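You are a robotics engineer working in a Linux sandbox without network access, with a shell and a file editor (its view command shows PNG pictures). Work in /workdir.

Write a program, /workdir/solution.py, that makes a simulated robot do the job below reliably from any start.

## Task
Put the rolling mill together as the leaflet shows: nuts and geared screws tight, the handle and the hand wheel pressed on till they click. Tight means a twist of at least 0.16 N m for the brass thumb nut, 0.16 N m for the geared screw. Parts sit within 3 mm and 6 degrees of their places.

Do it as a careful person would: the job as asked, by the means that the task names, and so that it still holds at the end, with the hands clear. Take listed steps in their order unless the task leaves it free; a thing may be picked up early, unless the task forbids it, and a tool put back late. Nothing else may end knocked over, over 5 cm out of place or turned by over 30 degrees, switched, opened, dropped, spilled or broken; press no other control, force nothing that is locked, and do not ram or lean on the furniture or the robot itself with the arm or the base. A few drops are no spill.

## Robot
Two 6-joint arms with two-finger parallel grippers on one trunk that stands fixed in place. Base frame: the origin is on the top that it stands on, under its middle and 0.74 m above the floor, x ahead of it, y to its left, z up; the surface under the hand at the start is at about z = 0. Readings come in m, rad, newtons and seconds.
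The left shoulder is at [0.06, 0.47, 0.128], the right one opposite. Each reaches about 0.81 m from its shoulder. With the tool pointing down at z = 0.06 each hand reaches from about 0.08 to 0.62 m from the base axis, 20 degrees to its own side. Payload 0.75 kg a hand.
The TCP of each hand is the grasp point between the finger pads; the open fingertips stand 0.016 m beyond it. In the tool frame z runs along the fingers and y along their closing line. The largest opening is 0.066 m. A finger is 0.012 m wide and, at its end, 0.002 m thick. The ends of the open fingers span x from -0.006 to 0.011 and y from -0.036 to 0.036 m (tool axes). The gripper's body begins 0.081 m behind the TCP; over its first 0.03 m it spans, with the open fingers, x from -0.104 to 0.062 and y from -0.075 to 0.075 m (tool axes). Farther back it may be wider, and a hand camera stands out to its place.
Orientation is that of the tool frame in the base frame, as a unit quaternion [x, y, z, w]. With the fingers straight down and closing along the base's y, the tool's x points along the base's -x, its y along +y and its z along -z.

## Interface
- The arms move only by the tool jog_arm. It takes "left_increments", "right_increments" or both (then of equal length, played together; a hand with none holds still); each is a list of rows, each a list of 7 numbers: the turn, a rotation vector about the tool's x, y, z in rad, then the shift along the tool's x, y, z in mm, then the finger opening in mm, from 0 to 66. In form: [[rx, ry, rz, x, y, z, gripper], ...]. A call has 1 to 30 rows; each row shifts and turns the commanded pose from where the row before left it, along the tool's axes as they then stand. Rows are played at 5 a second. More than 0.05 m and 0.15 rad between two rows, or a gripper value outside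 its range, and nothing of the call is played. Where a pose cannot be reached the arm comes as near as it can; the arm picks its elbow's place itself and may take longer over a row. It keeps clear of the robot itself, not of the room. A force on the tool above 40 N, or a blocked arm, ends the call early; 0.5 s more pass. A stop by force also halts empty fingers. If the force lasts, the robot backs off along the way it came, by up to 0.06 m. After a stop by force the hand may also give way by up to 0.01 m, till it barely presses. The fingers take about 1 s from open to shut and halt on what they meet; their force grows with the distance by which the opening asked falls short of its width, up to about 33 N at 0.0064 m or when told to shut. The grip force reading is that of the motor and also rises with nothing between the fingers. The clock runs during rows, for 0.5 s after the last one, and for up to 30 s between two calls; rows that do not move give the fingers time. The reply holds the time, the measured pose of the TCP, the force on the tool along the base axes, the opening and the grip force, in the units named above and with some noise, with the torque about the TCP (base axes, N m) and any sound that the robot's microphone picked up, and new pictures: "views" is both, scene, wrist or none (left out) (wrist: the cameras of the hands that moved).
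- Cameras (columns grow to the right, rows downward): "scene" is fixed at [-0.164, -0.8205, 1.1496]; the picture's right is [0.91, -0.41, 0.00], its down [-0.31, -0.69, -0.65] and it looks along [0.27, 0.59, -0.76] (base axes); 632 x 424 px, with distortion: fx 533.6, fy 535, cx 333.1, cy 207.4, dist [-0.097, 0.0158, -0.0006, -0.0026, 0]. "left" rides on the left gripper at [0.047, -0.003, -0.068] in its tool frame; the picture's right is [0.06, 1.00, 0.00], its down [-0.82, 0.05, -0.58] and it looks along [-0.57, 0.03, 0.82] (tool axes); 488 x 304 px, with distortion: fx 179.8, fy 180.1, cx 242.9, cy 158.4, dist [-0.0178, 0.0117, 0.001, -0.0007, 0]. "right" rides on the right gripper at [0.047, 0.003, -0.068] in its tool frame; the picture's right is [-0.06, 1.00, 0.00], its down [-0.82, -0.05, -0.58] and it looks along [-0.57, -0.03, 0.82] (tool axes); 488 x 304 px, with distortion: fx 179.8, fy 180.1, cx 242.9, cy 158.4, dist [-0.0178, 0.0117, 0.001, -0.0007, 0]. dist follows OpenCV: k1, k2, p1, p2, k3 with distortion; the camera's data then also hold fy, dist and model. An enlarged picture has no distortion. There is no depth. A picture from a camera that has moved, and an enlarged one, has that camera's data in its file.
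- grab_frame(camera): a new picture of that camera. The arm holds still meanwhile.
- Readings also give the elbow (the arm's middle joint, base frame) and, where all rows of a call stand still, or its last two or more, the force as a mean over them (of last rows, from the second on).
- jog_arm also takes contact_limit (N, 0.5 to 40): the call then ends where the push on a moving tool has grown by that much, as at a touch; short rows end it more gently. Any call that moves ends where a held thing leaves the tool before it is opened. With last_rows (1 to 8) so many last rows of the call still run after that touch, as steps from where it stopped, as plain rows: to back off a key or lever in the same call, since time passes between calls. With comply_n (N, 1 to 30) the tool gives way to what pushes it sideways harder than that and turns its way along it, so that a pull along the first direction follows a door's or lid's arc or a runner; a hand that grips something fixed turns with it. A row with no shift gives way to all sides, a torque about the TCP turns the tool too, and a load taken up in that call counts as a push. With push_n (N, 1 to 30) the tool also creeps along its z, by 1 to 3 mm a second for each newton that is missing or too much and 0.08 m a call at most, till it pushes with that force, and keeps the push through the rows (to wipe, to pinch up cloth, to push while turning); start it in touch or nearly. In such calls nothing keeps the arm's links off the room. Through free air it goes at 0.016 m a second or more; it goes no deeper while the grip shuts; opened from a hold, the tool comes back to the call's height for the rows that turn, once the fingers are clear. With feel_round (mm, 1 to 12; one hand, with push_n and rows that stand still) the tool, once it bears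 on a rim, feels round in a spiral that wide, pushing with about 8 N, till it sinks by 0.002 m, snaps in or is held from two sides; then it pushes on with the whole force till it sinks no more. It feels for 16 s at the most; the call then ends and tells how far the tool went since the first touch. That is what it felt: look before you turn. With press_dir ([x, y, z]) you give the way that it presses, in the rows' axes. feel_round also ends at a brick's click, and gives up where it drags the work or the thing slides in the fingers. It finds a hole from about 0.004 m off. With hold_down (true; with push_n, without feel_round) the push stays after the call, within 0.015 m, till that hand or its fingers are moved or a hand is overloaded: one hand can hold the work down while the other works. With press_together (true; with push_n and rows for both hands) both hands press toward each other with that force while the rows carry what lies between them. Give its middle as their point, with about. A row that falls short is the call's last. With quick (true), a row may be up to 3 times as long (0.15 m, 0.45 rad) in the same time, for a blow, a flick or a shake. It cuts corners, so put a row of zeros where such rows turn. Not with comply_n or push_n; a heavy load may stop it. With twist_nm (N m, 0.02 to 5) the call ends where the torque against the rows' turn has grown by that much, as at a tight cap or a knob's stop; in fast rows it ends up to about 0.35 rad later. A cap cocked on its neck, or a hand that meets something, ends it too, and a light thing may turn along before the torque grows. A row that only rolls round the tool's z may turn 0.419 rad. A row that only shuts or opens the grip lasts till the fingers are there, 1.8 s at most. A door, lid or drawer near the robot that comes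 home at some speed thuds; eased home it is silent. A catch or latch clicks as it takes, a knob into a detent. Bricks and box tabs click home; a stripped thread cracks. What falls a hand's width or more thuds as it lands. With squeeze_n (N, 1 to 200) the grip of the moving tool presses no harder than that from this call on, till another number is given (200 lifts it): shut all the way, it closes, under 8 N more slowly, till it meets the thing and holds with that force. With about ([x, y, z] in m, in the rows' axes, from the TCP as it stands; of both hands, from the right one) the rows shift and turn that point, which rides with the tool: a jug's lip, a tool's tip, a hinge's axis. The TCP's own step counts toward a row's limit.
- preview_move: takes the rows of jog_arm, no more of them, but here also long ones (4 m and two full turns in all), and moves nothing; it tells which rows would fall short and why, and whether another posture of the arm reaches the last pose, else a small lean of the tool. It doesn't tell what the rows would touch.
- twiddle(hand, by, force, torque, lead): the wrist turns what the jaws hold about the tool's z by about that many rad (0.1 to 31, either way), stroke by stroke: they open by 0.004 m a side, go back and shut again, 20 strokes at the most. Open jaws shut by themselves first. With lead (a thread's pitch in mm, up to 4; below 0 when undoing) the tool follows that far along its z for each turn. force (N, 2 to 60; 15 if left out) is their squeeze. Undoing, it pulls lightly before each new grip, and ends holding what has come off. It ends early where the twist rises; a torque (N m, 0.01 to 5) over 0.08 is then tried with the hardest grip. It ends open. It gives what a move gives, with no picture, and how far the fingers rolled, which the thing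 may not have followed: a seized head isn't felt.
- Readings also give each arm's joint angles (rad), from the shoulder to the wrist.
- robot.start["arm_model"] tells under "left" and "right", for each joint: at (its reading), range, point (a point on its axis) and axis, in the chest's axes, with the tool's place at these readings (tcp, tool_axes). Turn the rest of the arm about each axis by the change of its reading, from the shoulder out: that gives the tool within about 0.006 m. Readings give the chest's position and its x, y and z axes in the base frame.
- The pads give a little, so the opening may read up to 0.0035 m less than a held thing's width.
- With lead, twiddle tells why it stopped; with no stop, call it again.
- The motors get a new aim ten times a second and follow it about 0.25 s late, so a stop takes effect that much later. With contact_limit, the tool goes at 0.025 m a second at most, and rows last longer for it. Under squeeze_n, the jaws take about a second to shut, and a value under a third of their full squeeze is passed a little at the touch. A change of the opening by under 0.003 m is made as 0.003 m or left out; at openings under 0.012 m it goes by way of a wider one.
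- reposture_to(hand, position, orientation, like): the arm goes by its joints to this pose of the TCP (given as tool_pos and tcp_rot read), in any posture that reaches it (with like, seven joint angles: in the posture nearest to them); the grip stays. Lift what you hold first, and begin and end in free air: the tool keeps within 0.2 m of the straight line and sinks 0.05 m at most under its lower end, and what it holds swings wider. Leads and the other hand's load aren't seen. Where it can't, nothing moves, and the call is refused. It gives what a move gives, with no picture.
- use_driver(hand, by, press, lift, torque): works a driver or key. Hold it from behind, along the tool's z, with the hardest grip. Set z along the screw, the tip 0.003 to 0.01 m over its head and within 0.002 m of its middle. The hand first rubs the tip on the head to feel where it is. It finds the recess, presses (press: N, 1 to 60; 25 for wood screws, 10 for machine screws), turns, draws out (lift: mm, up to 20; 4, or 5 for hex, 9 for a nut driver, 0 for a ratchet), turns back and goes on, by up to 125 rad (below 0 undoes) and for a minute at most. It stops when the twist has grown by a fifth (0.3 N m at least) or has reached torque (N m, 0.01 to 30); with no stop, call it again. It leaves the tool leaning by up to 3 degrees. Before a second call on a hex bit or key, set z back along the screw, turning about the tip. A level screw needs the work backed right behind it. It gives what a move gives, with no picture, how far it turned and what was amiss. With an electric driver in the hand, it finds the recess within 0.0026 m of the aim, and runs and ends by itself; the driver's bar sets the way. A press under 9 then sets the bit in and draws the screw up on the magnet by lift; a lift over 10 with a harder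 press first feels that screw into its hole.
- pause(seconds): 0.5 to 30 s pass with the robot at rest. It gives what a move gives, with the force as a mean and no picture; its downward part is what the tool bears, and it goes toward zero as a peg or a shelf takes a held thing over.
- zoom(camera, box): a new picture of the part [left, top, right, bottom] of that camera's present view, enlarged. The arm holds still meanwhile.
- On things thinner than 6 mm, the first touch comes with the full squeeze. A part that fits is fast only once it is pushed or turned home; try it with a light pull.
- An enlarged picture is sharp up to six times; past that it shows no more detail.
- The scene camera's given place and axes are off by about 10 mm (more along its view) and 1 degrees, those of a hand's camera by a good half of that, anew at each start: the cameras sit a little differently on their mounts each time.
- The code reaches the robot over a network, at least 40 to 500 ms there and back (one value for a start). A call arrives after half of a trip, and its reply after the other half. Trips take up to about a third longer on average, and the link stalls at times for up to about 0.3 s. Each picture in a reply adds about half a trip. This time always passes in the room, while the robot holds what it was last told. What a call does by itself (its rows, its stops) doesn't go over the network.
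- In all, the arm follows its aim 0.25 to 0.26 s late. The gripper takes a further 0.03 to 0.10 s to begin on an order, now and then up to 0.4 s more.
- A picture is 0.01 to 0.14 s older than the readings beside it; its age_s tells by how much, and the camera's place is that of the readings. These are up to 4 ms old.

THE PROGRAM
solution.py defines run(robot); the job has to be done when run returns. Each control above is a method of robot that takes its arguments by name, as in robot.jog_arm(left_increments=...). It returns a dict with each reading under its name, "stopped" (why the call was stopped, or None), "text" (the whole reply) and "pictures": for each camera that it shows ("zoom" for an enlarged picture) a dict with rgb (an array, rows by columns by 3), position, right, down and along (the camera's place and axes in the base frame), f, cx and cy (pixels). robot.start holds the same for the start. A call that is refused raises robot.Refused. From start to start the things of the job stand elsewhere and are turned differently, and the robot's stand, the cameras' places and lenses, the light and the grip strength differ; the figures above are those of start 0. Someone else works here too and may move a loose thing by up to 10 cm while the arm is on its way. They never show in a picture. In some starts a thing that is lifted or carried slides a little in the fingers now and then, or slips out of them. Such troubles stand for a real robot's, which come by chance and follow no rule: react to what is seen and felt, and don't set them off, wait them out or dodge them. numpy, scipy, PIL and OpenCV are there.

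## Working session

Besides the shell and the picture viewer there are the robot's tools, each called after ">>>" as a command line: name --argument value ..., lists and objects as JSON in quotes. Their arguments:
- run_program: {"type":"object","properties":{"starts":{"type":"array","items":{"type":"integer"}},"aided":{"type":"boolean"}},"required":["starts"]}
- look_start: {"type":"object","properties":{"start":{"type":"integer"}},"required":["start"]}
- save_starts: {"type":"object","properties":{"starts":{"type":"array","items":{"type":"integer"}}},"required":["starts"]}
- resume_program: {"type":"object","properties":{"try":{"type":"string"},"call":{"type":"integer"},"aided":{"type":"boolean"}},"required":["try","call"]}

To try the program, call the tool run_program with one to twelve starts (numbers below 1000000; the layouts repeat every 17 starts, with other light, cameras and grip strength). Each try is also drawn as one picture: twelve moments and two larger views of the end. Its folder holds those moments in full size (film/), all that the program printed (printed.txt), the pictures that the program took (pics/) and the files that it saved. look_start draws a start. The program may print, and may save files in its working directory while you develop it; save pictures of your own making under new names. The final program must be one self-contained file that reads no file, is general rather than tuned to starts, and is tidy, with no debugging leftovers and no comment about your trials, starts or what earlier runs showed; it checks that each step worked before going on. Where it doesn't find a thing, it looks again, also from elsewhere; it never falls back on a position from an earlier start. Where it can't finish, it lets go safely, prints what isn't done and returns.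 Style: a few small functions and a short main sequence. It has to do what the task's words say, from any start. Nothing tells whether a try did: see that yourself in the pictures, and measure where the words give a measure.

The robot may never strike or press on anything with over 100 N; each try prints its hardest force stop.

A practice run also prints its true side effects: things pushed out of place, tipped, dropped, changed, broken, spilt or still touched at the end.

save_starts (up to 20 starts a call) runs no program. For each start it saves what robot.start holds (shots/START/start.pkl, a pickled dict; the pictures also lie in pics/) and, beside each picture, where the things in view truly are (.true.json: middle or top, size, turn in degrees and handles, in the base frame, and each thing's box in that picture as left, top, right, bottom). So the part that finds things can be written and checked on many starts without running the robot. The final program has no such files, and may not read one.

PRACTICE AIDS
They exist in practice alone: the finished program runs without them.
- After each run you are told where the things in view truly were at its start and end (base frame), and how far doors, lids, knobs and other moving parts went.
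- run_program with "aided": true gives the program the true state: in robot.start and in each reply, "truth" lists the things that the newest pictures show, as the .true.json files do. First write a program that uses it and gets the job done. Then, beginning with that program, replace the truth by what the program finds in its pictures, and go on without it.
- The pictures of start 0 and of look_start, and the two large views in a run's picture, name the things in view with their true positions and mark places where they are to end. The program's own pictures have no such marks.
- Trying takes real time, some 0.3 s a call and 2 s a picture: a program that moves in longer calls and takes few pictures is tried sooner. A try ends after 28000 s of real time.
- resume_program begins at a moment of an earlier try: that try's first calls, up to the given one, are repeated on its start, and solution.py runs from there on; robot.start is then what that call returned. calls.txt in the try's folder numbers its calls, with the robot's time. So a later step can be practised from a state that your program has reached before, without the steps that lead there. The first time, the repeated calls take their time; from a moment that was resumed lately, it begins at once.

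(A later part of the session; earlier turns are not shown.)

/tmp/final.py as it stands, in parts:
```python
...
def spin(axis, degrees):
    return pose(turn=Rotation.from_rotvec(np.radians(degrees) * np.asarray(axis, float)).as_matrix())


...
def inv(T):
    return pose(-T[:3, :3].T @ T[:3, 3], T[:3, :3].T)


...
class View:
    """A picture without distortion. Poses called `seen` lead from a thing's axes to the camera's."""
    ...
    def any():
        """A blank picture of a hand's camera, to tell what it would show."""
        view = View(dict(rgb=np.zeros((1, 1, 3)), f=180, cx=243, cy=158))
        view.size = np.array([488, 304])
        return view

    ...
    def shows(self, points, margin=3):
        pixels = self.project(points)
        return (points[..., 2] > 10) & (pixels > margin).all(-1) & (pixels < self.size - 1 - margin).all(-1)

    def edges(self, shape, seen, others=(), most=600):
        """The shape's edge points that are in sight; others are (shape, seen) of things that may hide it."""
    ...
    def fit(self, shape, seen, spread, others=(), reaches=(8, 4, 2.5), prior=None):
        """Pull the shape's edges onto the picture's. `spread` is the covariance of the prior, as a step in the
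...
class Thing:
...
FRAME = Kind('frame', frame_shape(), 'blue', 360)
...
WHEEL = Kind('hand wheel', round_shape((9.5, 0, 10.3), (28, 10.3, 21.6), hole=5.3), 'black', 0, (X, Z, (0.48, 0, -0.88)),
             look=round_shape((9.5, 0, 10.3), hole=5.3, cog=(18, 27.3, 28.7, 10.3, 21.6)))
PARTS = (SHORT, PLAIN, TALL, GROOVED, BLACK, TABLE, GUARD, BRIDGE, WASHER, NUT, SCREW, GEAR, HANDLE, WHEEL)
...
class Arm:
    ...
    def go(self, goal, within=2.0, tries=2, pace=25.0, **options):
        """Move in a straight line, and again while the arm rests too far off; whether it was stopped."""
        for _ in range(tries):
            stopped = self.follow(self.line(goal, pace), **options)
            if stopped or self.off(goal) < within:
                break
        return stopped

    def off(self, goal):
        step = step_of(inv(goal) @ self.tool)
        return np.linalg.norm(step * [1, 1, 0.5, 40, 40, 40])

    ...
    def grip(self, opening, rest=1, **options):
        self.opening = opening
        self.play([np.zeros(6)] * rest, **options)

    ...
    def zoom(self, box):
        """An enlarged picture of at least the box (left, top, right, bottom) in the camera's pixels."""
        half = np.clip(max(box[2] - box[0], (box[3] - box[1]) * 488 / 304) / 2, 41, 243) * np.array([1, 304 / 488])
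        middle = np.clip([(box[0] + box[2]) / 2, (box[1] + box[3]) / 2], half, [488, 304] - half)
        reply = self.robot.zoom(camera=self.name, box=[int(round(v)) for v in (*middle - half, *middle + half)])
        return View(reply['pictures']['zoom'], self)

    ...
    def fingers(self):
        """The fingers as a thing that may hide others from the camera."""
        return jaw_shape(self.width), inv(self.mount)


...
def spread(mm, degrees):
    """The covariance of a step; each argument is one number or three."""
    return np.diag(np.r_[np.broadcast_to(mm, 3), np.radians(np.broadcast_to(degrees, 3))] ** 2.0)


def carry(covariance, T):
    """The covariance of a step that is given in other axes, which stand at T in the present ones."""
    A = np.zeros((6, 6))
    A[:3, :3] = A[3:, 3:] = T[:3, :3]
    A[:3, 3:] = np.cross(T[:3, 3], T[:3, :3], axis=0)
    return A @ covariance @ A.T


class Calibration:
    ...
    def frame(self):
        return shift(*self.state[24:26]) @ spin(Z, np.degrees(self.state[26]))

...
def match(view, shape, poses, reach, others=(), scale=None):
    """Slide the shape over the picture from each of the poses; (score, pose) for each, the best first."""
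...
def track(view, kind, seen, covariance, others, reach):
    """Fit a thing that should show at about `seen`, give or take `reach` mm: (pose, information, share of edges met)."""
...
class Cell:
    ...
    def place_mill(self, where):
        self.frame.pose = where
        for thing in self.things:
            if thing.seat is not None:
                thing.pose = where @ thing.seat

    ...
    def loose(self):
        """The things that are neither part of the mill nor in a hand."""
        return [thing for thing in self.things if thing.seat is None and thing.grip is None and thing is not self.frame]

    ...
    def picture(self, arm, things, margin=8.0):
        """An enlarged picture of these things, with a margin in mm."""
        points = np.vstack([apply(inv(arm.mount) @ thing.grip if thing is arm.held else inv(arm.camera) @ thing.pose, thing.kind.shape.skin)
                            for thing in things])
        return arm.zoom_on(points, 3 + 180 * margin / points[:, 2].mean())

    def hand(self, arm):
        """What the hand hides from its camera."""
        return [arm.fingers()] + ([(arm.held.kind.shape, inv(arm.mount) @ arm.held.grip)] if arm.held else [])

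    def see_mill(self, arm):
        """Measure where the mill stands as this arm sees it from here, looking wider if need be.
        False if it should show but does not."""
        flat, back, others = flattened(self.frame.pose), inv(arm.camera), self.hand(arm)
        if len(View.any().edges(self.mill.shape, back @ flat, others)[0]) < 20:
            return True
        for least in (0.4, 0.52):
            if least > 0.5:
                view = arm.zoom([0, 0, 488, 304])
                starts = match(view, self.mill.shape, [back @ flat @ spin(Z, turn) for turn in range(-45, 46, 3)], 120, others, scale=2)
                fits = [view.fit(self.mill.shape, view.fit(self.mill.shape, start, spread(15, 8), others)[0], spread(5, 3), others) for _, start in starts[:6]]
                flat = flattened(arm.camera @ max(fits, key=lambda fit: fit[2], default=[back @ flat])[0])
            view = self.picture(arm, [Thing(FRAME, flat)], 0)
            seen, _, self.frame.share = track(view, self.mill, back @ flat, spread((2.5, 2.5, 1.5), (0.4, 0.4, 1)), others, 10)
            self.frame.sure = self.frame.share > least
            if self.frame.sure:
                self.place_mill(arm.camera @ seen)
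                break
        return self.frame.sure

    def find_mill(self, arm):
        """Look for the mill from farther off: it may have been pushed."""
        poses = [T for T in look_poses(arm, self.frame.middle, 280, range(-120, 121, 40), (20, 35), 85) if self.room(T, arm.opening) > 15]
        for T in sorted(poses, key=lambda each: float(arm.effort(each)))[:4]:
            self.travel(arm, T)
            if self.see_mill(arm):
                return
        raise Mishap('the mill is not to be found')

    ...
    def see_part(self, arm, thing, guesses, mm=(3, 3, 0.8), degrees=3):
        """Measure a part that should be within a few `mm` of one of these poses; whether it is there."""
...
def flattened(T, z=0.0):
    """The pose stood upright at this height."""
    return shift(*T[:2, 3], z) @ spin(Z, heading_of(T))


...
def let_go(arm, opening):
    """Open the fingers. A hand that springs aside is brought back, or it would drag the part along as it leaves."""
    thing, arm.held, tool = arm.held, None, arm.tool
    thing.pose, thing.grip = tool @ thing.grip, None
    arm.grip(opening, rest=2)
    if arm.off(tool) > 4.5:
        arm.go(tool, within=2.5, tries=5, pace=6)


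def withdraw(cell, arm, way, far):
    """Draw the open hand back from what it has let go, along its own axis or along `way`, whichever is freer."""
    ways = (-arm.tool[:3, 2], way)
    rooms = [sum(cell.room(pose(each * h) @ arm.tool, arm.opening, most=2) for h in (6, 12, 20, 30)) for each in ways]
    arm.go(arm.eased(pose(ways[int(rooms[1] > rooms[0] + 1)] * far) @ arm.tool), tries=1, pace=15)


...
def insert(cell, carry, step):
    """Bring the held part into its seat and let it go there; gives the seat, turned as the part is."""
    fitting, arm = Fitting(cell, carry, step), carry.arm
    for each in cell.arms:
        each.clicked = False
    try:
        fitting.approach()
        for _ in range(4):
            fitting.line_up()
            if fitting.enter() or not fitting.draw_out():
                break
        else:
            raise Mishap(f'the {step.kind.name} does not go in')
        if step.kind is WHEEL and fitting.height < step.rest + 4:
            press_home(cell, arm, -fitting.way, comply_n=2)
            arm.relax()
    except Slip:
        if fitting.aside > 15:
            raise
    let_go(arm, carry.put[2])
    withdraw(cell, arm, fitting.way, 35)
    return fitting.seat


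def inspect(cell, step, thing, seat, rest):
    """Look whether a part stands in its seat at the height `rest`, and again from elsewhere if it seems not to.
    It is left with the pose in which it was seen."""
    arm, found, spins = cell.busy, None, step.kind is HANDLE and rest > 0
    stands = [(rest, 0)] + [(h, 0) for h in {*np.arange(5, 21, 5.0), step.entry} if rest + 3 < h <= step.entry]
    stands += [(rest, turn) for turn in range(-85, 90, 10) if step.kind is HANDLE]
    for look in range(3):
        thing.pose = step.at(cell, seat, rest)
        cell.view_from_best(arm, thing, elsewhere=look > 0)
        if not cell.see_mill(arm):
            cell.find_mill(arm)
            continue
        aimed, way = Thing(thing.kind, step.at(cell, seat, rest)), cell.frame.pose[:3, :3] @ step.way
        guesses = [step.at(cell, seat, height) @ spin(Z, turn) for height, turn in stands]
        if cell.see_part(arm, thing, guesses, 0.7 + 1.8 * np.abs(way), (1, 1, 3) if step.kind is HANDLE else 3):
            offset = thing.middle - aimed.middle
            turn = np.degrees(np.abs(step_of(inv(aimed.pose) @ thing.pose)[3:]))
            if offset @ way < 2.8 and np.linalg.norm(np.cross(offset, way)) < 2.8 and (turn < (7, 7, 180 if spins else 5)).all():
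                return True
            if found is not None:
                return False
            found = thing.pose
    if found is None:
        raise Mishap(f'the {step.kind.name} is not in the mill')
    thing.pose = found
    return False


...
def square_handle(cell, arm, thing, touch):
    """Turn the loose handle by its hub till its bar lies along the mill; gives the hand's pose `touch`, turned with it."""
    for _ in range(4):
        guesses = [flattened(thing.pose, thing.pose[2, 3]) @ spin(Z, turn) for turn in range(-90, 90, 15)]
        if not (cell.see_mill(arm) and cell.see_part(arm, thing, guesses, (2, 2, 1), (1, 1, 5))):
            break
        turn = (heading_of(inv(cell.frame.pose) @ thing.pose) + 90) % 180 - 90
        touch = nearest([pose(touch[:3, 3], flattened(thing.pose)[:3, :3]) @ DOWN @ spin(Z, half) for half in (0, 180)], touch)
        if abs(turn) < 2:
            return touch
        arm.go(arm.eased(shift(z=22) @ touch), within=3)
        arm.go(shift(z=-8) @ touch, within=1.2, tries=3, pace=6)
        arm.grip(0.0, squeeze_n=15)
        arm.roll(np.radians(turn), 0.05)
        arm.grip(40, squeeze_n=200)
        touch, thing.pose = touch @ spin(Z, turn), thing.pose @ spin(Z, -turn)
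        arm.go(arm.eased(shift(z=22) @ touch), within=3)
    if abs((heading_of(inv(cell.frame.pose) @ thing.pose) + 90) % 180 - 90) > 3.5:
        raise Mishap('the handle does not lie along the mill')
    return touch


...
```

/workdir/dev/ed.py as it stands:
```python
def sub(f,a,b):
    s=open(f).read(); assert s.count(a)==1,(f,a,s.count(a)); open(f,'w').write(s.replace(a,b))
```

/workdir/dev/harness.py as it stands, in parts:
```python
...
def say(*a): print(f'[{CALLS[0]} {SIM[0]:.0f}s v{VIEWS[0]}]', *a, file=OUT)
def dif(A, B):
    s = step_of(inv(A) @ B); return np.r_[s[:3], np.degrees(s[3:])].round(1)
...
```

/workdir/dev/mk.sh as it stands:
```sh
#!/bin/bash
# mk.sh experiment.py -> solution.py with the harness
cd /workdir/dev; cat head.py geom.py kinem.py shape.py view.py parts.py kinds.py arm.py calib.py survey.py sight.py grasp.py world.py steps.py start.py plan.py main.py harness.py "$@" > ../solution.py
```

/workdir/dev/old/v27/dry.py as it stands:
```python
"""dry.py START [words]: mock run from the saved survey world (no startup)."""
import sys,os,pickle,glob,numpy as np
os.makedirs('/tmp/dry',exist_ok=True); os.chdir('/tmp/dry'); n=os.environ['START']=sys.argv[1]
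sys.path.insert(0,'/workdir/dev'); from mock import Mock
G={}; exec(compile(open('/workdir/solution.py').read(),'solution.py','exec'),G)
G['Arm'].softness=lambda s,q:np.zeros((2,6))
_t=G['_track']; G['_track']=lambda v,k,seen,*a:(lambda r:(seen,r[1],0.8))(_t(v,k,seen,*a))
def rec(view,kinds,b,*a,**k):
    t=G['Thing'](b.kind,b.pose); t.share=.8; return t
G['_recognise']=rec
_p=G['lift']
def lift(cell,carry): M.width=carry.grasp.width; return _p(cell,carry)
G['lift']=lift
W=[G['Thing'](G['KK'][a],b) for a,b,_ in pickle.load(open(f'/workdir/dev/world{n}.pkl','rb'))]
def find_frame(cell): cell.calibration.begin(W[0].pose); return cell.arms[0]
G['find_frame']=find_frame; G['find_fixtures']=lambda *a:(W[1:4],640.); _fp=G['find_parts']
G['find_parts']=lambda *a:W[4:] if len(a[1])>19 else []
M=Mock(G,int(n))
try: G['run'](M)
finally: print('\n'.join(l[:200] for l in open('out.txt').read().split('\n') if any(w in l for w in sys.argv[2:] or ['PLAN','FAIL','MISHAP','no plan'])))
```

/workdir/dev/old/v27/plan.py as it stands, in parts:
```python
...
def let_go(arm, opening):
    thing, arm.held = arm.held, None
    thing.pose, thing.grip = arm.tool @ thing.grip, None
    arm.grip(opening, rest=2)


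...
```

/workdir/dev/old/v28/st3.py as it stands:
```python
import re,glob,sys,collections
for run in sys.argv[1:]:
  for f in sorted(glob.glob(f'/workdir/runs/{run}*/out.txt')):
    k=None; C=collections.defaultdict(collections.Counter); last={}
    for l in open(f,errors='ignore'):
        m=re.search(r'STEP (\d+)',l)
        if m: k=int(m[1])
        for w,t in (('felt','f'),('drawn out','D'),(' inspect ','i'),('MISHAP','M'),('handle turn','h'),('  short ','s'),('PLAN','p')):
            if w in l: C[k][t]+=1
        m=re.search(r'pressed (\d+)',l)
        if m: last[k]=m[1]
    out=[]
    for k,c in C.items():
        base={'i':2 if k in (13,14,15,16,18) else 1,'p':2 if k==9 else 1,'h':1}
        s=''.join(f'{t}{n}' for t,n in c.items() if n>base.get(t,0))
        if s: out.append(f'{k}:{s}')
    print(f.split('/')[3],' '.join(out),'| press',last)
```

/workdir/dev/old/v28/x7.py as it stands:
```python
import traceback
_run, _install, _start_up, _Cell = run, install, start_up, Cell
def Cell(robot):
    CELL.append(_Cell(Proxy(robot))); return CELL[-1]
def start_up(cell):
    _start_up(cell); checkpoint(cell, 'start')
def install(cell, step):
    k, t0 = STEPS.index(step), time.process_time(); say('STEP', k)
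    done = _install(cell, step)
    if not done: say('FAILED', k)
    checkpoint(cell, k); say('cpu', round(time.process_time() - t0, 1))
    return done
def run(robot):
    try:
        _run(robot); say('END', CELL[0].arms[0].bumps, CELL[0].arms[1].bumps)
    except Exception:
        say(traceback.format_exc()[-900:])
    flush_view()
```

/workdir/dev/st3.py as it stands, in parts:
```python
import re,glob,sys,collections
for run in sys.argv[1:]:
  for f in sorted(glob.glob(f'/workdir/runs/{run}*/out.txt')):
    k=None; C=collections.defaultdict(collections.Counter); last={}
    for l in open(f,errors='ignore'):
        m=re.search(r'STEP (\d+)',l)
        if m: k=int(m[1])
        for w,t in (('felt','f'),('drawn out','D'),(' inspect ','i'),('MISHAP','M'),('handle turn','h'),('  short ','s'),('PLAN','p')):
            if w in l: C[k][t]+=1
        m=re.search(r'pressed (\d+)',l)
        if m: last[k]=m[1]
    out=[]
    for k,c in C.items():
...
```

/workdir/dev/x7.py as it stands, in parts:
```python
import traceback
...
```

```bash
cd /workdir/dev; export OMP_NUM_THREADS=1 OPENBLAS_NUM_THREADS=1; cat > /tmp/e2.py <<'E'
from ed import sub
sub('plan.py','''    """Open the fingers. A hand that springs aside is brought back, or it would drag the part along as it leaves."""
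    thing, arm.held, tool = arm.held, None, arm.tool
    thing.pose, thing.grip = tool @ thing.grip, None
    arm.grip(opening, rest=2)
    if arm.off(tool) > 4.5:
        say('  sprang', dif(tool, arm.tool))
        arm.go(tool, within=2.5, tries=5, pace=6)
        say('  back', dif(tool, arm.tool), arm.force)
''','''    thing, arm.held = arm.held, None
    thing.pose, thing.grip = arm.tool @ thing.grip, None
    arm.grip(opening, rest=2)
''')
sub('plan.py','''    """Bring the held part into its seat and let it go there; gives the seat, turned as the part is."""
''','''    """Bring the held part into its seat and let it go there; gives the seat, turned as the part is.
    After pressing, the opened hand springs against the wheel; it is brought back so as not to drag the wheel off."""
''')
sub('plan.py','''    let_go(arm, carry.put[2])
    withdraw(cell, arm, fitting.way, 35)
''','''    holding = arm.tool
    let_go(arm, carry.put[2])
    if step.kind is WHEEL and arm.off(holding) > 3.5:
        say('  sprang', dif(holding, arm.tool))
        arm.go(holding, within=2.5, tries=4, pace=6)
        say('  back', dif(holding, arm.tool), arm.force)
    withdraw(cell, arm, fitting.way, 35)
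''')
sub('plan.py','''        if not cell.see_mill(arm):
            cell.find_mill(arm)
            continue
        aimed, way''','''        cell.see_mill(arm)
        aimed, way''')
sub('plan.py','''            found = thing.pose
    if found is None:''','''            found = thing.pose
        elif not cell.frame.sure:
            cell.find_mill(arm)
    if found is None:''')
sub('plan.py','''        if not (cell.see_mill(arm) and cell.see_part(arm, thing, guesses, (2, 2, 1), (1, 1, 5))):
''','''        cell.see_mill(arm)
        if not cell.see_part(arm, thing, guesses, (2, 2, 1), (1, 1, 5)):
''')
s=open('world.py').read(); a=s.index('    def see_mill'); b=s.index('    def find_mill')
s=s[:a]+'''    def see_mill(self, arm):
        """Measure where the mill stands as this arm sees it from here, looking wider if need be.
        False if it should show but does not."""
        flat, back = flattened(self.frame.pose), inv(arm.camera)
        others = self.hand(arm) + [(thing.kind.shape, back @ thing.pose) for thing in self.loose()
                                   if thing.kind in PARTS and np.linalg.norm(thing.middle - self.frame.middle) < 130]
        if len(View.any().edges(self.mill.shape, back @ flat, others)[0]) < 20 or self.track_mill(arm, flat, others, 0.34):
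            return True
        view = arm.zoom([0, 0, 488, 304])
        starts = match(view, self.mill.shape, [back @ flat @ spin(Z, turn) for turn in range(-45, 46, 3)], 120, others, scale=2)
        fits = [view.fit(self.mill.shape, view.fit(self.mill.shape, start, spread(15, 8), others)[0], spread(5, 3), others) for _, start in starts[:6]]
        seen, _, share = max(fits, key=lambda fit: fit[2], default=(back @ flat, None, 0))
        say('  wide look', [round(fit[2], 2) for fit in fits], dif(self.frame.pose, arm.camera @ seen))
        return self.track_mill(arm, flattened(arm.camera @ seen), others, 0.34 if share > 0.57 else 0.52)

    def track_mill(self, arm, guess, others, least):
        """Measure the mill near a guess; whether at least this share of its edges shows."""
        view = self.picture(arm, [Thing(FRAME, guess)], 0)
        seen, _, self.frame.share = track(view, self.mill, inv(arm.camera) @ guess, spread((2.5, 2.5, 1.5), (0.4, 0.4, 1)), others, 10)
        self.frame.sure = self.frame.share > least
        if self.frame.sure:
            self.place_mill(arm.camera @ seen)
        return self.frame.sure

'''+s[b:]
open('world.py','w').write(s)
E
PYTHONPATH=. python /tmp/e2.py; python final.py /tmp/final.py; python st3.py 028 | tail -30; for n in 51 58 60 55; do echo "== $n"; awk '/STEP 13/{f=1} /STEP 17/{f=0} f' ../runs/028_start$n/out.txt | grep -aE "STEP|pulled|inspect|MISHAP" | cut -c1-170; done
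```

```text
unused arg press_wheel thing
unused run
2439 lines; longest 174
028_start51 1:p3M1 8:p3M1 9:p4M2 17:s1f1 18:h2 | press {18: '24', 19: '16'}
028_start52 10:M1 | press {}
028_start53 2:s1f1D1 10:M1 | press {}
028_start54 3:p2 4:p3M2 7:p3M1 8:s1f1D1 10:s1f1M1 | press {}
028_start55 2:s1f1 3:s1f1 4:s3f1 5:s1f1 7:p2 11:s1f1 14:s1f1 18:M1 | press {18: '24'}
028_start57 0:p5M3 10:M1 | press {}
028_start58 8:s1f1 12:s1f1 17:p2M1s1f1 | press {18: '24', 19: '20'}
028_start59 6:p2M1 10:s1f1M1 | press {}
028_start60 11:s1f1 13:s1f1 16:p2M1 19:s1f1 | press {18: '24', 19: '16'}
028_start62 2:s1f1 3:s2 4:p2 10:M1 | press {}
028_start65 10:M1 | press {}
028_start66 10:M1 | press {}
== 51
[486 1021s v177] STEP 13
[509 1068s v184]   inspect 0.66 [-0.13 -0.13 -0.83] [-1.6  2.4 -0. ]
[580 1195s v185]   pulled 0.0 [-0.01, 0.08, 0.14, 0.09, 0.14, 0.12, 0.08, 0.11, 0.15, 0.19, 0.18, 0.17, 0.21, 0.2, 0.23, 0.19] 20.9
[600 1215s v185]   pulled 0.0 [0.24, 0.22, 0.2, 0.2, 0.19, 0.16, 0.15, 0.12, 0.11, 0.11, 0.09, -0.01, 0.12, 0.1, 0.16, 0.25] 20.9
[608 1224s v185]   pulled 0.02 [0.24, 0.3] 21.7
[613 1230s v187]   inspect 0.75 [ 0.11 -0.65  1.12] [ 1.5 -1.4 -0. ]
[613 1230s v187] STEP 14
[634 1270s v194]   inspect 0.75 [ 0.12  0.05 -0.88] [-2.  -2.5 -0. ]
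[711 1412s v195]   pulled 0.03 [0.05, 0.05, 0.11, 0.11, 0.15, 0.2, 0.15, 0.17, 0.15, 0.22, 0.15, 0.23, 0.21, 0.28, 0.24, 0.29] 20.9
[716 1418s v197]   inspect 0.81 [ 0.3  -0.45  0.77] [-1.7  2.5 -0. ]
[716 1418s v197] STEP 15
[737 1457s v204]   inspect 0.83 [ 0.16 -0.27 -0.44] [-0.2 -0.1 -0. ]
[800 1587s v205]   pulled 0.0 [0.17, 0.17, 0.15, 0.16, 0.2, 0.23, 0.21, 0.24, 0.3] 45.8
[805 1593s v207]   inspect 0.85 [ 0.01 -0.26 -0.08] [-0.2 -0.  -0. ]
[805 1593s v207] STEP 16
[826 1633s v214]   inspect 0.73 [ 0.4   0.39 -0.17] [-0.2  0.2  0. ]
[891 1767s v215]   pulled 0.01 [0.15, 0.18, 0.16, 0.2, 0.24, 0.24, 0.27] 45.8
[896 1772s v217]   inspect 0.83 [ 0.3  -0.22  0.78] [-0.1 -0.2 -0. ]
== 58
[407 860s v155] STEP 13
[427 902s v162]   inspect 0.72 [-0.42 -0.31 -0.71] [ 0.6 -2.8 -0. ]
[497 1033s v163]   pulled 0.05 [0.15, 0.11, 0.15, 0.15, 0.21, 0.0, 0.02, 0.09, 0.11, 0.15, 0.16, 0.2, 0.17, 0.2, 0.23, 0.21] 20.9
[505 1042s v163]   pulled 0.01 [0.21, 0.24, 0.25, 0.27] 21.2
[510 1048s v165]   inspect 0.79 [-0.12 -0.11  0.48] [ 1.7 -2.4 -0. ]
[510 1048s v165] STEP 14
[530 1090s v172]   inspect 0.7 [-0.29 -0.26 -0.83] [-0.5  2.2 -0. ]
[613 1250s v173]   pulled 0.02 [0.09, 0.07, 0.04, 0.04, 0.13, 0.16, 0.13, 0.12, 0.11, 0.13, 0.18, 0.19, 0.19, 0.22, 0.24, 0.21] 20.9
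[633 1271s v173]   pulled 0.03 [0.24, 0.27, 0.27, 0.24, 0.19, 0.19, 0.16, 0.2, 0.18, 0.17, 0.1, 0.12, 0.04, 0.02, 0.07, 0.05] 20.9
[641 1281s v173]   pulled 0.02 [0.3] 21.2
[646 1287s v175]   inspect 0.76 [0.17 0.64 0.72] [ 0.1 -1.3 -0. ]
[646 1287s v175] STEP 15
[670 1332s v182]   inspect 0.85 [ 0.25 -0.21 -0.72] [-0.1 -0.   0. ]
[730 1461s v183]   pulled 0.0 [0.16, 0.19, 0.23, 0.21, 0.26] 46.1
[735 1468s v185]   inspect 0.87 [ 0.33 -0.16 -0.49] [-0.1 -0.1 -0. ]
[735 1468s v185] STEP 16
[758 1513s v192]   inspect 0.78 [-0.   -0.35 -0.62] [ 0.1 -0.2  0. ]
[827 1658s v193]   pulled 0.04 [0.17, 0.2, 0.22, 0.22, 0.27, 0.25, 0.25, 0.3] 46.1
[832 1665s v195]   inspect 0.88 [ 0.6  -0.08  0.02] [ 0.  -0.2 -0. ]
== 60
[397 729s v154] STEP 13
[419 765s v162]   inspect 0.67 [ 0.11 -0.24 -1.16] [-2.3  2.3 -0. ]
[491 884s v163]   pulled 0.01 [0.08, 0.13, 0.15, 0.12, 0.16, 0.17, 0.15, 0.15, 0.11, 0.05, 0.09, 0.13, 0.13, 0.18, 0.18, 0.18] 21.0
[496 889s v163]   pulled 0.0 [0.25] 21.7
[501 895s v165]   inspect 0.78 [-0.49 -0.36 -0.4 ] [-2.6  0.6 -0. ]
[501 895s v165] STEP 14
[524 934s v172]   inspect 0.63 [-0.59 -0.22 -1.34] [-0.5  2.1  0. ]
[604 1069s v173]   pulled 0.0 [0.12, 0.14, 0.18, 0.16, 0.17, 0.22, 0.18, 0.22, 0.18, 0.21, 0.22, 0.17, 0.14, 0.19, 0.13, 0.11] 21.5
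[612 1078s v173]   pulled 0.0 [0.27] 21.0
[617 1085s v175]   inspect 0.77 [ 0.17 -0.39  0.81] [-0.8 -0.9 -0. ]
[617 1085s v175] STEP 15
[639 1120s v182]   inspect 0.79 [ 0.11  0.11 -0.51] [-0.4  0.  -0. ]
[703 1244s v183]   pulled 0.02 [0.17, 0.16, 0.23, 0.18, 0.22, 0.27] 45.7
[708 1250s v185]   inspect 0.86 [ 0.11 -0.15 -0.03] [0.  0.3 0. ]
[708 1250s v185] STEP 16
[716 1267s v187] MISHAP the geared screw slipped out of the fingers [ 344. -222.  110.]
[744 1312s v196]   inspect 0.81 [ 0.33 -0.06 -0.3 ] [ 0.1  0.3 -0. ]
[821 1444s v197]   pulled 0.01 [0.18, 0.25, 0.24, 0.25, 0.22, 0.25, 0.31] 45.7
[826 1452s v199]   inspect 0.8 [ 0.25 -0.02 -0.26] [-0.2  0.3  0. ]
== 55
[446 938s v171] STEP 13
[467 975s v178]   inspect 0.74 [ 0.72 -0.01 -2.  ] [ 0.9 -1.8 -0. ]
[534 1101s v179]   pulled 0.03 [0.16, 0.1, 0.11, 0.13, 0.09, -0.02, 0.03, 0.11, 0.15, 0.15, 0.16, 0.15, 0.2, 0.19, 0.22, 0.18] 20.9
[543 1112s v179]   pulled 0.02 [0.25, 0.3] 21.6
[548 1118s v181]   inspect 0.83 [-0.07 -0.06  0.74] [-4.1 -0.5  0. ]
[548 1118s v181] STEP 14
[571 1163s v189]   inspect 0.71 [ 0.05 -0.02 -0.2 ] [-0.9  2.5  0. ]
[643 1300s v190]   pulled 0.0 [0.02, 0.07, 0.09, 0.13, 0.1, 0.17, 0.17, 0.22, 0.24, 0.2, 0.21, 0.25, 0.28] 20.9
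[648 1306s v192]   inspect 0.68 [ 0.17 -0.04 -0.32] [ 1.1 -3.7 -0. ]
[648 1306s v192] STEP 15
[668 1343s v199]   inspect 0.84 [-0.23 -0.42  0.1 ] [-0.2  0.   0. ]
[727 1469s v200]   pulled 0.01 [0.16, 0.19, 0.21, 0.22, 0.3] 45.8
[732 1476s v202]   inspect 0.84 [-0.11 -0.66  0.93] [-0.2 -0.2 -0. ]
[732 1476s v202] STEP 16
[755 1519s v209]   inspect 0.79 [-0.12 -0.28 -0.46] [-0.2 -0.2 -0. ]
[819 1651s v210]   pulled 0.02 [0.21, 0.24, 0.18, 0.24, 0.26, 0.26, 0.29] 45.8
[824 1657s v212]   inspect 0.85 [-0.19 -0.07  0.17] [0.2 0.  0. ]
```

```bash
cd /workdir/dev; awk '/STEP 0/{f=1} /STEP 2/{f=0} f' ../runs/028_start57/out.txt | grep -av guesses | cut -c1-200 | head -60; grep -a "world" ../runs/028_start57/out.txt | cut -c1-1500
```

```text
[83 169s v39] STEP 0
[83 169s v39] PLAN short bearing [199. 488.  11.] left 0.8 w 44 tilt 0 0 drop 0.0 [125. -45.   0.] 
[86 207s v40]   identify short bearing ('short bearing', 0.97, array([-0.42, -0.51, -0.07]), 0)
[91 214s v41]   at part 0.95 [  0.1  -0.2 -21.1  -0.    0.1  -0.1] [ 0.6 -0.1  2. ]
[91 214s v41] MISHAP the hand does not get to the short bearing [212. 492.  44.]
[99 236s v44]   identify short bearing ('short bearing', 0.89, array([ 0.56, -0.35, -0.19]), 1)
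[99 236s v44] search 0 [('short bearing', [199.0, 488.0, 11.0], 0.89, 1)]
[99 236s v44] PLAN short bearing [199. 488.  11.] left 1.6 w 44 tilt 1 0 drop 0.0 [125. -45.   0.] 
[106 256s v45]   at part 0.95 [  1.7   0.9 -23.    0.4   0.5  -0.5] [0.4 0.8 1.2]
[106 256s v45] MISHAP the hand does not get to the short bearing [210. 493.  46.]
[114 277s v48]   identify short bearing ('short bearing', 0.88, array([ 0.36, -0.25, -0.19]), 1)
[114 277s v48] search 0 [('short bearing', [199.0, 488.0, 11.0], 0.88, 1)]
[114 277s v48] PLAN short bearing [199. 488.  11.] left 2.0 w 44 tilt 23 23 drop 0.0 [170.   0.   0.] 
[121 298s v49]   at part 0.86 [ 1.4  1.   1.3 -0.2  0.2 -0.2] [-2.4  0.4  0.5]
[122 300s v49]   gripped 43.6 of 44 force 29.1
[124 303s v50]   in hand 0.97 43.6 [-0.6 -0.2 -0.1 -0.4  0.4  0.7]
[130 319s v51]   set down [ 0.3  0.2 -0.1 -0.  -0.1  0.4] [ 0.7 -0.4 10.7]
[132 324s v51] PLAN short bearing [170.  -0.  11.] left 0.6 w 29.2 tilt 8 8 drop 14.0 direct 
[134 330s v52]   identify short bearing ('short bearing', 0.89, array([ 0.9 , -0.08, -0.12]), 0)
[136 334s v53] MISHAP the short bearing is not where it was [172.   1.  50.]
[146 370s v56]   identify short bearing ('short bearing', 0.95, array([-0.4 ,  0.65, -0.1 ]), 0)
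[146 370s v56] search 0 [('short bearing', [119.0, 2.0, 11.0], 0.95, 0)]
[146 370s v56] PLAN short bearing [119.   2.  11.] left 0.8 w 29.2 tilt 8 8 drop 14.0 direct 
[151 380s v57]   at part 0.97 [ 0.4 -0.4  1.1  0.   0.1 -0.2] [ 0.3 -0.3 -0.8]
[152 381s v57]   gripped 29.0 of 29.2 force 29.1
[154 384s v58]   in hand 0.99 29.0 [ 0.  -0.5 -0.1 -0.1 -0.1  0.1]
[157 390s v60]   look True mill 0.81 [ 0.2  0.4  0.  -0.1 -0.1  0. ] load 0.96 [ 0.  -0.1  0.  -0.4  0.   0. ] [  0.14  -0.95 128.84]
[160 393s v62]   look True mill 0.79 [ 0.1  0.2  0.3  0.  -0.  -0.1] load 0.98 [ 0.  -0.   0.   0.1 -0.  -0.1] [ 1.12 -0.02 96.81]
[161 397s v62]   near [-0.17  0.55 86.29] 0.59
[162 399s v62]   sink [-0.15 -0.03 75.22] to 77 [ 1.7  0.4 -0.4]
[163 403s v62]   sink [-0.65 -0.81 10.72] to 12.5 [ 0.4 -1.2 -0.4]
[168 413s v64]   inspect 0.92 [-0.66 -0.15  0.52] [-0.2  0.6  0.6]
[168 413s v64] checkpoint 0
[168 413s v64] cpu 31.7
[168 413s v64] STEP 1
[168 413s v64] PLAN short bearing [331. 524.  11.] left 0.9 w 29.2 tilt 7 7 drop 14.0 direct 
[170 420s v65]   identify short bearing ('short bearing', 0.91, array([-0.46, -0.32, -0.19]), 0)
[174 428s v66]   at part 0.96 [-0.  -0.1  0.7  0.1  0.1  0.3] [-0.9 -0.5  1.2]
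[175 430s v66]   gripped 29.0 of 29.2 force 28.9
[177 433s v67]   in hand 0.95 29.0 [-0.1  1.1  1.   0.1  0.2 -0. ]
[180 440s v69]   look True mill 0.83 [-1.1 -0.4  0.2  0.1 -0.1  0.1] load 0.95 [ 0.  -0.1  0.  -0.5 -0.  -0. ] [  1.96   0.53 126.23]
[184 445s v71]   look True mill 0.82 [ 0.4 -0.4 -0.4 -0.1  0.  -0. ] load 0.94 [-0.  0. -0.  0.  0.  0.] [ 1.2   0.04 97.19]
[185 448s v71]   near [-1.78 -0.1  89.52] 0.07
[186 450s v71]   near [-0.97  0.64 87.97] 0.32
[187 452s v71]   sink [ 0.57  0.26 76.02] to 77 [0.3 0.7 1.3]
[188 457s v71]   sink [ 0.82  0.28 12.81] to 12.5 [-0.3  0.8  0. ]
[193 467s v73]   inspect 0.93 [0.15 0.35 0.6 ] [-0.1 -0.4 -0.4]
[193 467s v73] checkpoint 1
[193 467s v73] cpu 3.0
[83 169s v39] world [('robot', [54.0, 0.0, 130.0], 0.0), ('wall', [350.0, 671.0, 400.0], 0.0), ('wall', [760.0, 50.0, 400.0], 0.0), ('frame', [295.0, 36.0, 76.0], 0.0), ('roller board', [347.0, 307.0, 16.0], np.float64(0.83)), ('parts board', [342.0, -234.0, 15.0], np.float64(0.91)), ('leaflet', [600.0, 35.0, 139.0], np.float64(0.9)), ('grooved roller', [448.0, 312.0, 31.0], np.float64(0.81)), ('plain roller', [386.0, 301.0, 31.0], np.float64(0.78)), ('hand wheel', [255.0, -324.0, 37.0], np.float64(0.85)), ('geared screw', [342.0, -225.0, 38.0], np.float64(0.79)), ('washer', [234.0, -218.0, 18.0], np.float64(1.0)), ('washer', [276.0, -218.0, 18.0], np.float64(1.0)), ('bridge', [427.0, -179.0, 30.0], np.float64(0.96)), ('gear guard', [281.0, 412.0, 57.0], np.float64(0.84)), ('tall bearing', [299.0, 270.0, 26.0], np.float64(0.9)), ('tall bearing', [405.0, 459.0, 22.0], np.float64(0.88)), ('short bearing', [331.0, 524.0, 11.0], np.float64(0.91)), ('short bearing', [199.0, 488.0, 11.0], np.float64(0.91)), ('brass gear', [137.0, -335.0, 15.0], np.float64(0.81)), ('handle', [150.0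, -195.0, 9.0], np.float64(0.92)), ('pressure block', [36.0, 140.0, 8.0], np.float64(0.82)), ('geared screw', [510.0, -245.0, 27.0], np.float64(0.81)), ('pressure block', [540.0, 325.0, 9.0], np.float64(0.77)), ('feed table', [332.0, -424.0, 33.0], np.float64(0.79)), ('thumb nut', [441.0, -10.0, 7.0], np.float64(0.92)), ('thumb nut', [445.0, 100.0, 7.0], np.float64(0.88))] missing []
```

```bash
cd /workdir/dev; export OMP_NUM_THREADS=1 OPENBLAS_NUM_THREADS=1; ./mk.sh x7.py; (timeout 500 python dry.py 1 FAIL MISHAP Error END Trace > /tmp/dry.txt 2>&1; cat /tmp/dry.txt | tail -25)
```

```text
Not done: thumb nut, thumb nut, geared screw, geared screw, brass gear, handle, hand wheel
[1010 0s v161] FAILED 13
[1014 0s v161] END 0 0
```

>>> run_program --starts '[72,83,79,74]'

```text
start 72: the program ran to its end; ended at 1604 s after 912 calls; force stops 0; side effects: none; picture: runs/029_start72/film.png
truly, at the start (base frame, m): mill frame middle [0.318, -0.011, 0.073], turned -87.0 degrees; short bronze bearing middle [0.189, 0.006, 0.011], turned 175.0 degrees; tall bronze bearing middle [0.523, 0.285, 0.018], turned -22.0 degrees; black pressure block middle [0.461, 0.074, 0.009], turned -126.0 degrees; short bronze bearing middle [0.438, -0.02, 0.011], turned -103.0 degrees; tall bronze bearing middle [0.106, 0.028, 0.018], turned 87.0 degrees; black pressure block middle [0.202, 0.48, 0.009], turned 161.0 degrees; plain roller middle [0.383, 0.254, 0.032], turned -180.0 degrees; grooved roller middle [0.445, 0.267, 0.032], turned -180.0 degrees; gear guard middle [0.276, 0.363, 0.058], turned -90.0 degrees; feed table middle [0.578, -0.306, 0.033], turned 28.0 degrees; red bridge middle [0.429, -0.225, 0.03], turned -90.0 degrees; brass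 gear middle [0.12, -0.233, 0.015], turned 7.0 degrees; brass thumb nut middle [0.426, -0.099, 0.007], turned 145.0 degrees; geared screw middle [0.246, -0.458, 0.026], turned 105.0 degrees; brass thumb nut middle [0.406, -0.499, 0.007], turned -135.0 degrees
truly, at the end (base frame, m): mill frame middle [0.318, -0.011, 0.073], turned -87.0 degrees; tall bronze bearing middle [0.322, -0.059, 0.074], turned 94.0 degrees; black pressure block middle [0.315, 0.037, 0.1], turned -86.0 degrees; short bronze bearing middle [0.322, -0.059, 0.045], turned -86.0 degrees; black pressure block middle [0.321, -0.058, 0.1], turned 94.0 degrees; plain roller middle [0.319, -0.016, 0.057], turned -177.0 degrees; grooved roller middle [0.318, -0.003, 0.09], turned -176.0 degrees; gear guard middle [0.314, 0.064, 0.063], turned -86.0 degrees; feed table middle [0.276, -0.014, 0.047], turned -87.0 degrees; red bridge middle [0.318, -0.011, 0.139], turned -86.0 degrees; mill washer middle [0.347, -0.057, 0.129], turned -55.0 degrees; brass gear middle [0.318, -0.01, 0.165], turned -6.0 degrees; brass thumb nut middle [0.289, 0.036, 0.137], turned -174.0 degrees; geared screw middle [0.321, -0.059, 0.136], turned 167.0 degrees; brass thumb nut middle [0.347, -0.057, 0.137], turned -73.0 degrees; geared screw middle [0.315, 0.037, 0.136], turned 98.0 degrees
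The rolling mill is put together.

start 83: the program ran to its end; ended at 2047 s after 1051 calls; force stops 0; side effects: mill handle on the floor; picture: runs/029_start83/film.png
truly, at the start (base frame, m): mill frame middle [0.278, 0.029, 0.073], turned -94.0 degrees; short bronze bearing middle [0.207, 0.517, 0.011], turned -73.0 degrees; tall bronze bearing middle [0.397, 0.174, 0.023], turned -5.0 degrees; black pressure block middle [0.324, 0.276, 0.018], turned -42.0 degrees; short bronze bearing middle [0.141, -0.049, 0.011], turned -157.0 degrees; tall bronze bearing middle [0.455, 0.081, 0.018], turned 32.0 degrees; black pressure block middle [0.13, 0.211, 0.009], turned -134.0 degrees; plain roller middle [0.383, 0.304, 0.032], turned -180.0 degrees; grooved roller middle [0.445, 0.317, 0.032], turned -180.0 degrees; gear guard middle [0.276, 0.413, 0.058], turned -90.0 degrees; feed table middle [0.047, -0.176, 0.033], turned 32.0 degrees; red bridge middle [0.446, -0.171, 0.03], turned -90.0 degrees; mill washer middle [0.295, -0.21, 0.018], turned -90.0 degrees; mill washer middle [0.253, -0.21, 0.018], turned -90.0 degrees; brass gear middle [0.424, -0.404, 0.015], turned 90.0 degrees; brass thumb nut middle [0.123, -0.119, 0.007], turned -32.0 degrees
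truly, at the end (base frame, m): mill frame middle [0.278, 0.029, 0.073], turned -94.0 degrees; short bronze bearing middle [0.274, -0.019, 0.045], turned -94.0 degrees; tall bronze bearing middle [0.281, 0.077, 0.074], turned 86.0 degrees; black pressure block middle [0.282, 0.077, 0.1], turned -94.0 degrees; tall bronze bearing middle [0.275, -0.02, 0.074], turned 86.0 degrees; black pressure block middle [0.274, -0.02, 0.1], turned -94.0 degrees; plain roller middle [0.278, 0.024, 0.057], turned 176.0 degrees; gear guard middle [0.284, 0.103, 0.063], turned -94.0 degrees; feed table middle [0.237, 0.032, 0.047], turned 86.0 degrees; red bridge middle [0.279, 0.028, 0.139], turned -94.0 degrees; mill washer middle [0.3, -0.021, 0.129], turned -44.0 degrees; mill washer middle [0.257, 0.078, 0.129], turned -41.0 degrees; brass gear middle [0.279, 0.028, 0.165], turned 144.0 degrees; brass thumb nut middle [0.3, -0.021, 0.137], turned -124.0 degrees; geared screw middle [0.283, 0.076, 0.136], turned 9.0 degrees; brass thumb nut middle [0.256, 0.079, 0.137], turned -166.0 degrees
Not done: handle, hand wheel

start 79: the program ran to its end; ended at 1949 s after 1048 calls; force stops 0; side effects: none; picture: runs/029_start79/film.png
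truly, at the start (base frame, m): mill frame middle [0.293, 0.056, 0.073], turned -91.0 degrees; short bronze bearing middle [0.301, 0.272, 0.02], turned 96.0 degrees; tall bronze bearing middle [0.184, 0.398, 0.023], turned 67.0 degrees; black pressure block middle [0.248, 0.347, 0.018], turned -178.0 degrees; short bronze bearing middle [0.191, 0.205, 0.016], turned -146.0 degrees; tall bronze bearing middle [0.588, 0.294, 0.018], turned 100.0 degrees; black pressure block middle [0.397, 0.479, 0.014], turned 37.0 degrees; plain roller middle [0.378, 0.316, 0.032], turned -178.0 degrees; grooved roller middle [0.439, 0.331, 0.032], turned -178.0 degrees; gear guard middle [0.268, 0.423, 0.058], turned -88.0 degrees; feed table middle [0.457, -0.245, 0.042], turned 18.0 degrees; red bridge middle [0.435, 0.043, 0.021], turned -120.0 degrees; mill washer middle [0.278, -0.215, 0.018], turned -90.0 degrees; mill washer middle [0.236, -0.215, 0.018], turned -90.0 degrees; brass gear middle [0.369, -0.296, 0.024], turned -73.0 degrees; brass thumb nut middle [0.172, 0.017, 0.007], turned 130.0 degrees
truly, at the end (base frame, m): mill frame middle [0.294, 0.056, 0.073], turned -91.0 degrees; short bronze bearing middle [0.293, 0.008, 0.045], turned 89.0 degrees; black pressure block middle [0.295, 0.105, 0.1], turned -91.0 degrees; tall bronze bearing middle [0.293, 0.008, 0.074], turned 88.0 degrees; black pressure block middle [0.292, 0.009, 0.1], turned 89.0 degrees; plain roller middle [0.294, 0.051, 0.057], turned 178.0 degrees; grooved roller middle [0.294, 0.064, 0.09], turned 179.0 degrees; gear guard middle [0.296, 0.13, 0.063], turned -91.0 degrees; feed table middle [0.251, 0.057, 0.047], turned 89.0 degrees; red bridge middle [0.293, 0.056, 0.139], turned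 -91.0 degrees; brass gear middle [0.293, 0.056, 0.165], turned -35.0 degrees; brass thumb nut middle [0.269, 0.105, 0.137], turned 48.0 degrees; geared screw middle [0.294, 0.104, 0.136], turned 3.0 degrees; brass thumb nut middle [0.319, 0.008, 0.137], turned 17.0 degrees; geared screw middle [0.292, 0.008, 0.136], turned 119.0 degrees; black tee handle middle [0.293, 0.056, 0.183], turned 89.0 degrees
The rolling mill is put together.

start 74: the program ran to its end; ended at 1777 s after 971 calls; force stops 0; side effects: none; picture: runs/029_start74/film.png
truly, at the start (base frame, m): mill frame middle [0.295, 0.039, 0.073], turned -64.0 degrees; short bronze bearing middle [0.324, 0.526, 0.011], turned 91.0 degrees; tall bronze bearing middle [0.399, 0.462, 0.023], turned -39.0 degrees; black pressure block middle [0.034, 0.139, 0.009], turned 157.0 degrees; tall bronze bearing middle [0.296, 0.272, 0.027], turned 120.0 degrees; black pressure block middle [0.537, 0.33, 0.009], turned 87.0 degrees; plain roller middle [0.383, 0.304, 0.032], turned -180.0 degrees; grooved roller middle [0.445, 0.317, 0.032], turned -180.0 degrees; gear guard middle [0.276, 0.413, 0.058], turned -90.0 degrees; feed table middle [0.335, -0.421, 0.033], turned -170.0 degrees; red bridge middle [0.429, -0.175, 0.03], turned -90.0 degrees; mill washer middle [0.278, -0.215, 0.018], turned -90.0 degrees; mill washer middle [0.236, -0.215, 0.018], turned -90.0 degrees; brass gear middle [0.141, -0.334, 0.015], turned 125.0 degrees; brass thumb nut middle [0.444, 0.104, 0.007], turned 68.0 degrees; geared screw middle [0.512, -0.241, 0.026], turned 82.0 degrees
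truly, at the end (base frame, m): mill frame middle [0.295, 0.039, 0.073], turned -64.0 degrees; short bronze bearing middle [0.317, -0.004, 0.045], turned 116.0 degrees; tall bronze bearing middle [0.317, -0.005, 0.074], turned -64.0 degrees; tall bronze bearing middle [0.274, 0.082, 0.074], turned -64.0 degrees; black pressure block middle [0.316, -0.004, 0.1], turned 116.0 degrees; plain roller middle [0.298, 0.034, 0.057], turned -154.0 degrees; grooved roller middle [0.293, 0.045, 0.09], turned -154.0 degrees; gear guard middle [0.263, 0.106, 0.063], turned -64.0 degrees; feed table middle [0.257, 0.02, 0.047], turned -64.0 degrees; red bridge middle [0.296, 0.038, 0.139], turned -64.0 degrees; mill washer middle [0.339, 0.007, 0.129], turned -53.0 degrees; brass gear middle [0.296, 0.038, 0.165], turned -5.0 degrees; brass thumb nut middle [0.251, 0.07, 0.137], turned -30.0 degrees; geared screw middle [0.316, -0.005, 0.136], turned 150.0 degrees; geared screw middle [0.275, 0.081, 0.136], turned 123.0 degrees; black tee handle middle [0.296, 0.038, 0.183], turned 117.0 degrees
The rolling mill is put together.
```

```bash
cd /workdir/dev; awk '/STEP 18/{f=1} f' ../runs/029_start83/out.txt | grep -av guesses | cut -c1-260 | head -50; for n in 72 83 79 74; do echo "== $n"; grep -aE "MISHAP|SLIP|FAILED|no plan|none known|END|Error|sprang|  back|wide" ../runs/029_start$n/out.txt | cut -c1-150; done; python st3.py 029
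```

```text
[775 1458s v199] STEP 18
[775 1458s v199] PLAN handle [ 448. -285.   18.] right 7.1 w 17 tilt 15 75 drop 4.5 direct 
[777 1464s v200]   identify handle ('handle', 0.89, array([ 3.4 , -0.94,  0.28]), 90)
[780 1468s v201]   at part 0.73 [ 0.8  0.4  1.3  0.1 -0.1  0.2] [0.5 0.7 1.3]
[781 1469s v201]   gripped 16.8 of 17 force 32.7
[783 1472s v202]   in hand 0.72 16.8 [-0.   0.3  1.3 -0.3  0.4  0.2]
[788 1484s v204]   look True mill 0.71 [ 1.4 -0.   1.7  0.1 -0.3 -0.1] load 0.7 [ 0.   0.1 -0.1 -0.3 -0.1 -0.1] [ 0.65  1.15 17.4 ]
[789 1487s v204]   near [ 1.61  0.07 10.13] 0.33
[790 1489s v204]   sink [0.11 0.9  4.67] to 3 [ 0.6 -2.7  4.7]
[801 1504s v210] MISHAP the handle is not in the mill [285.  -9. 295.]
[810 1526s v213]   identify handle ('handle', 0.93, array([ 0.02, -1.13,  0.77]), 90)
[810 1526s v213] search 0 [('handle', [385.0, 43.0, 9.0], 0.93, 90)]
[810 1526s v213] PLAN handle [385.  43.   9.] left 10.6 w 17 tilt 9 97 drop 4.5 direct 
[817 1543s v214]   at part 0.88 [ 0.3  1.3  1.1 -0.4  0.  -0.3] [ 3.4 -3.3 -1.7]
[818 1544s v214]   gripped 16.6 of 17 force 32.8
[820 1547s v215]   in hand 0.81 16.6 [ 0.4  1.1  1.8  3.3  0.6 -6.5]
[826 1563s v217]   look True mill 0.51 [ 0.6 -0.3  1.4  0.2  0.1 -0. ] load 0.81 [-0.1  0.2 -0.1  0.6 -0.3 -0.9] [-2.36  0.91 18.43]
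[827 1565s v217]   near [-0.57 -0.53 15.93] 0.43
[828 1567s v217]   near [ 0.34 -0.37 13.51] 0.18
[829 1569s v217]   sink [0.24 0.34 3.29] to 3 [ 0.3 -0.3  1. ]
[841 1592s v223] MISHAP the handle is not in the mill [288.  58. 294.]
[850 1630s v226]   identify handle None
[852 1632s v227]   identify handle None
[852 1632s v227] odd handle [([289.0, -176.0, 20.0], 0.0, 83), ([282.0, -160.0, 28.0], 0.76, 118), ([288.0, -169.0, 24.0], 0.0, 137), ([290.0, -182.0, 18.0], 0.67, 88), ([278.0, -185.0, 27.0], 0.68, 180)]
[852 1632s v227] search 0 []
[861 1686s v230]   identify handle None
[861 1686s v230] odd handle [([263.0, 127.0, 41.0], 0.66, 88), ([298.0, -153.0, 32.0], 0.0, 121), ([287.0, -186.0, 21.0], 0.68, 120), ([278.0, -184.0, 27.0], 0.62, 179), ([285.0, -173.0, 19.0], 0.57, 114)]
[861 1686s v230] search 1 []
[923 1778s v260] odd handle [([240.0, 92.0, 37.0], 0.45, 107), ([239.0, 86.0, 16.0], 0.44, 76), ([243.0, 107.0, 47.0], 0.44, 93), ([238.0, 85.0, 24.0], 0.43, 60), ([239.0, 86.0, 13.0], 0.42, 62)]
[923 1778s v260] survey 1 [('hand wheel', [275.0, -320.0, 37.0], np.float64(0.8), 89)] missing ['handle']
[985 1894s v290] odd handle [([245.0, 94.0, 24.0], 0.46, 72), ([268.0, -332.0, 17.0], 0.43, 168), ([243.0, 88.0, 14.0], 0.41, 45), ([257.0, -334.0, 11.0], 0.41, 102), ([245.0, 93.0, 19.0], 0.3, 54)]
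[985 1894s v290] survey 2 [('hand wheel', [273.0, -320.0, 37.0], np.float64(0.77), 91)] missing ['handle']
[1047 2010s v320] odd handle [([244.0, 86.0, 17.0], 0.48, 102), ([230.0, 85.0, 21.0], 0.4, 45), ([322.0, 115.0, 39.0], 0.4, 82), ([316.0, 109.0, 28.0], 0.36, 79), ([253.0, -334.0, 12.0], 0.0, 109)]
[1047 2010s v320] survey 3 [('hand wheel', [274.0, -320.0, 37.0], np.float64(0.78), 90)] missing ['handle']
[1047 2010s v320] none known
[1047 2010s v320] FAILED 18
[1047 2010s v320] checkpoint 18
[1047 2010s v320] cpu 204.0
[1051 2046s v320] END 0 0
== 72
[901 1587s v225]   sprang [-9.   5.8 -3.1 -0.2 -1.5 -0.9]
[904 1592s v225]   back [-1.4 -1.  -1.7  0.2 -0.4 -0. ] [-0.5 -1.7  1.4]
[912 1604s v227] END 0 0
== 83
[801 1504s v210] MISHAP the handle is not in the mill [285.  -9. 295.]
[841 1592s v223] MISHAP the handle is not in the mill [288.  58. 294.]
[1047 2010s v320] none known
[1047 2010s v320] FAILED 18
[1051 2046s v320] END 0 0
== 79
[894 1626s v221] MISHAP the handle does not go in [285.  58. 200.]
[1036 1928s v256]   sprang [-5.7  5.7 -1.6 -0.2 -1.  -0.3]
[1040 1934s v256]   back [ 0.8 -1.6 -0.6 -0.1  0.1  0.1] [-0.8 -2.   0. ]
[1048 1949s v258] END 0 0
== 74
[91 180s v41] MISHAP the hand does not get to the short bearing [212. 492.  44.]
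[106 213s v45] MISHAP the hand does not get to the short bearing [211. 491.  44.]
[741 1341s v197] MISHAP the geared screw is not where it was [ 506. -246.   82.]
[971 1777s v243] END 0 0
029_start72 7:p2s1f1 10:s1f1 11:s1f1 14:s1f1 17:s1f1 18:h2 | press {18: '20', 19: '20'}
029_start74 0:p4M2 9:s1f1 11:s1f1 12:s1f1 16:p3M1s1f1 18:h2 19:s1f1 | press {18: '24', 19: '24'}
029_start79 4:p2 5:s2f2D1 12:s1f1 18:p3s7f7D7M1h2 | press {18: '24', 19: '20'}
029_start83 10:s1f1 11:s1f1 17:s1f1 18:p2M2 | press {}
```

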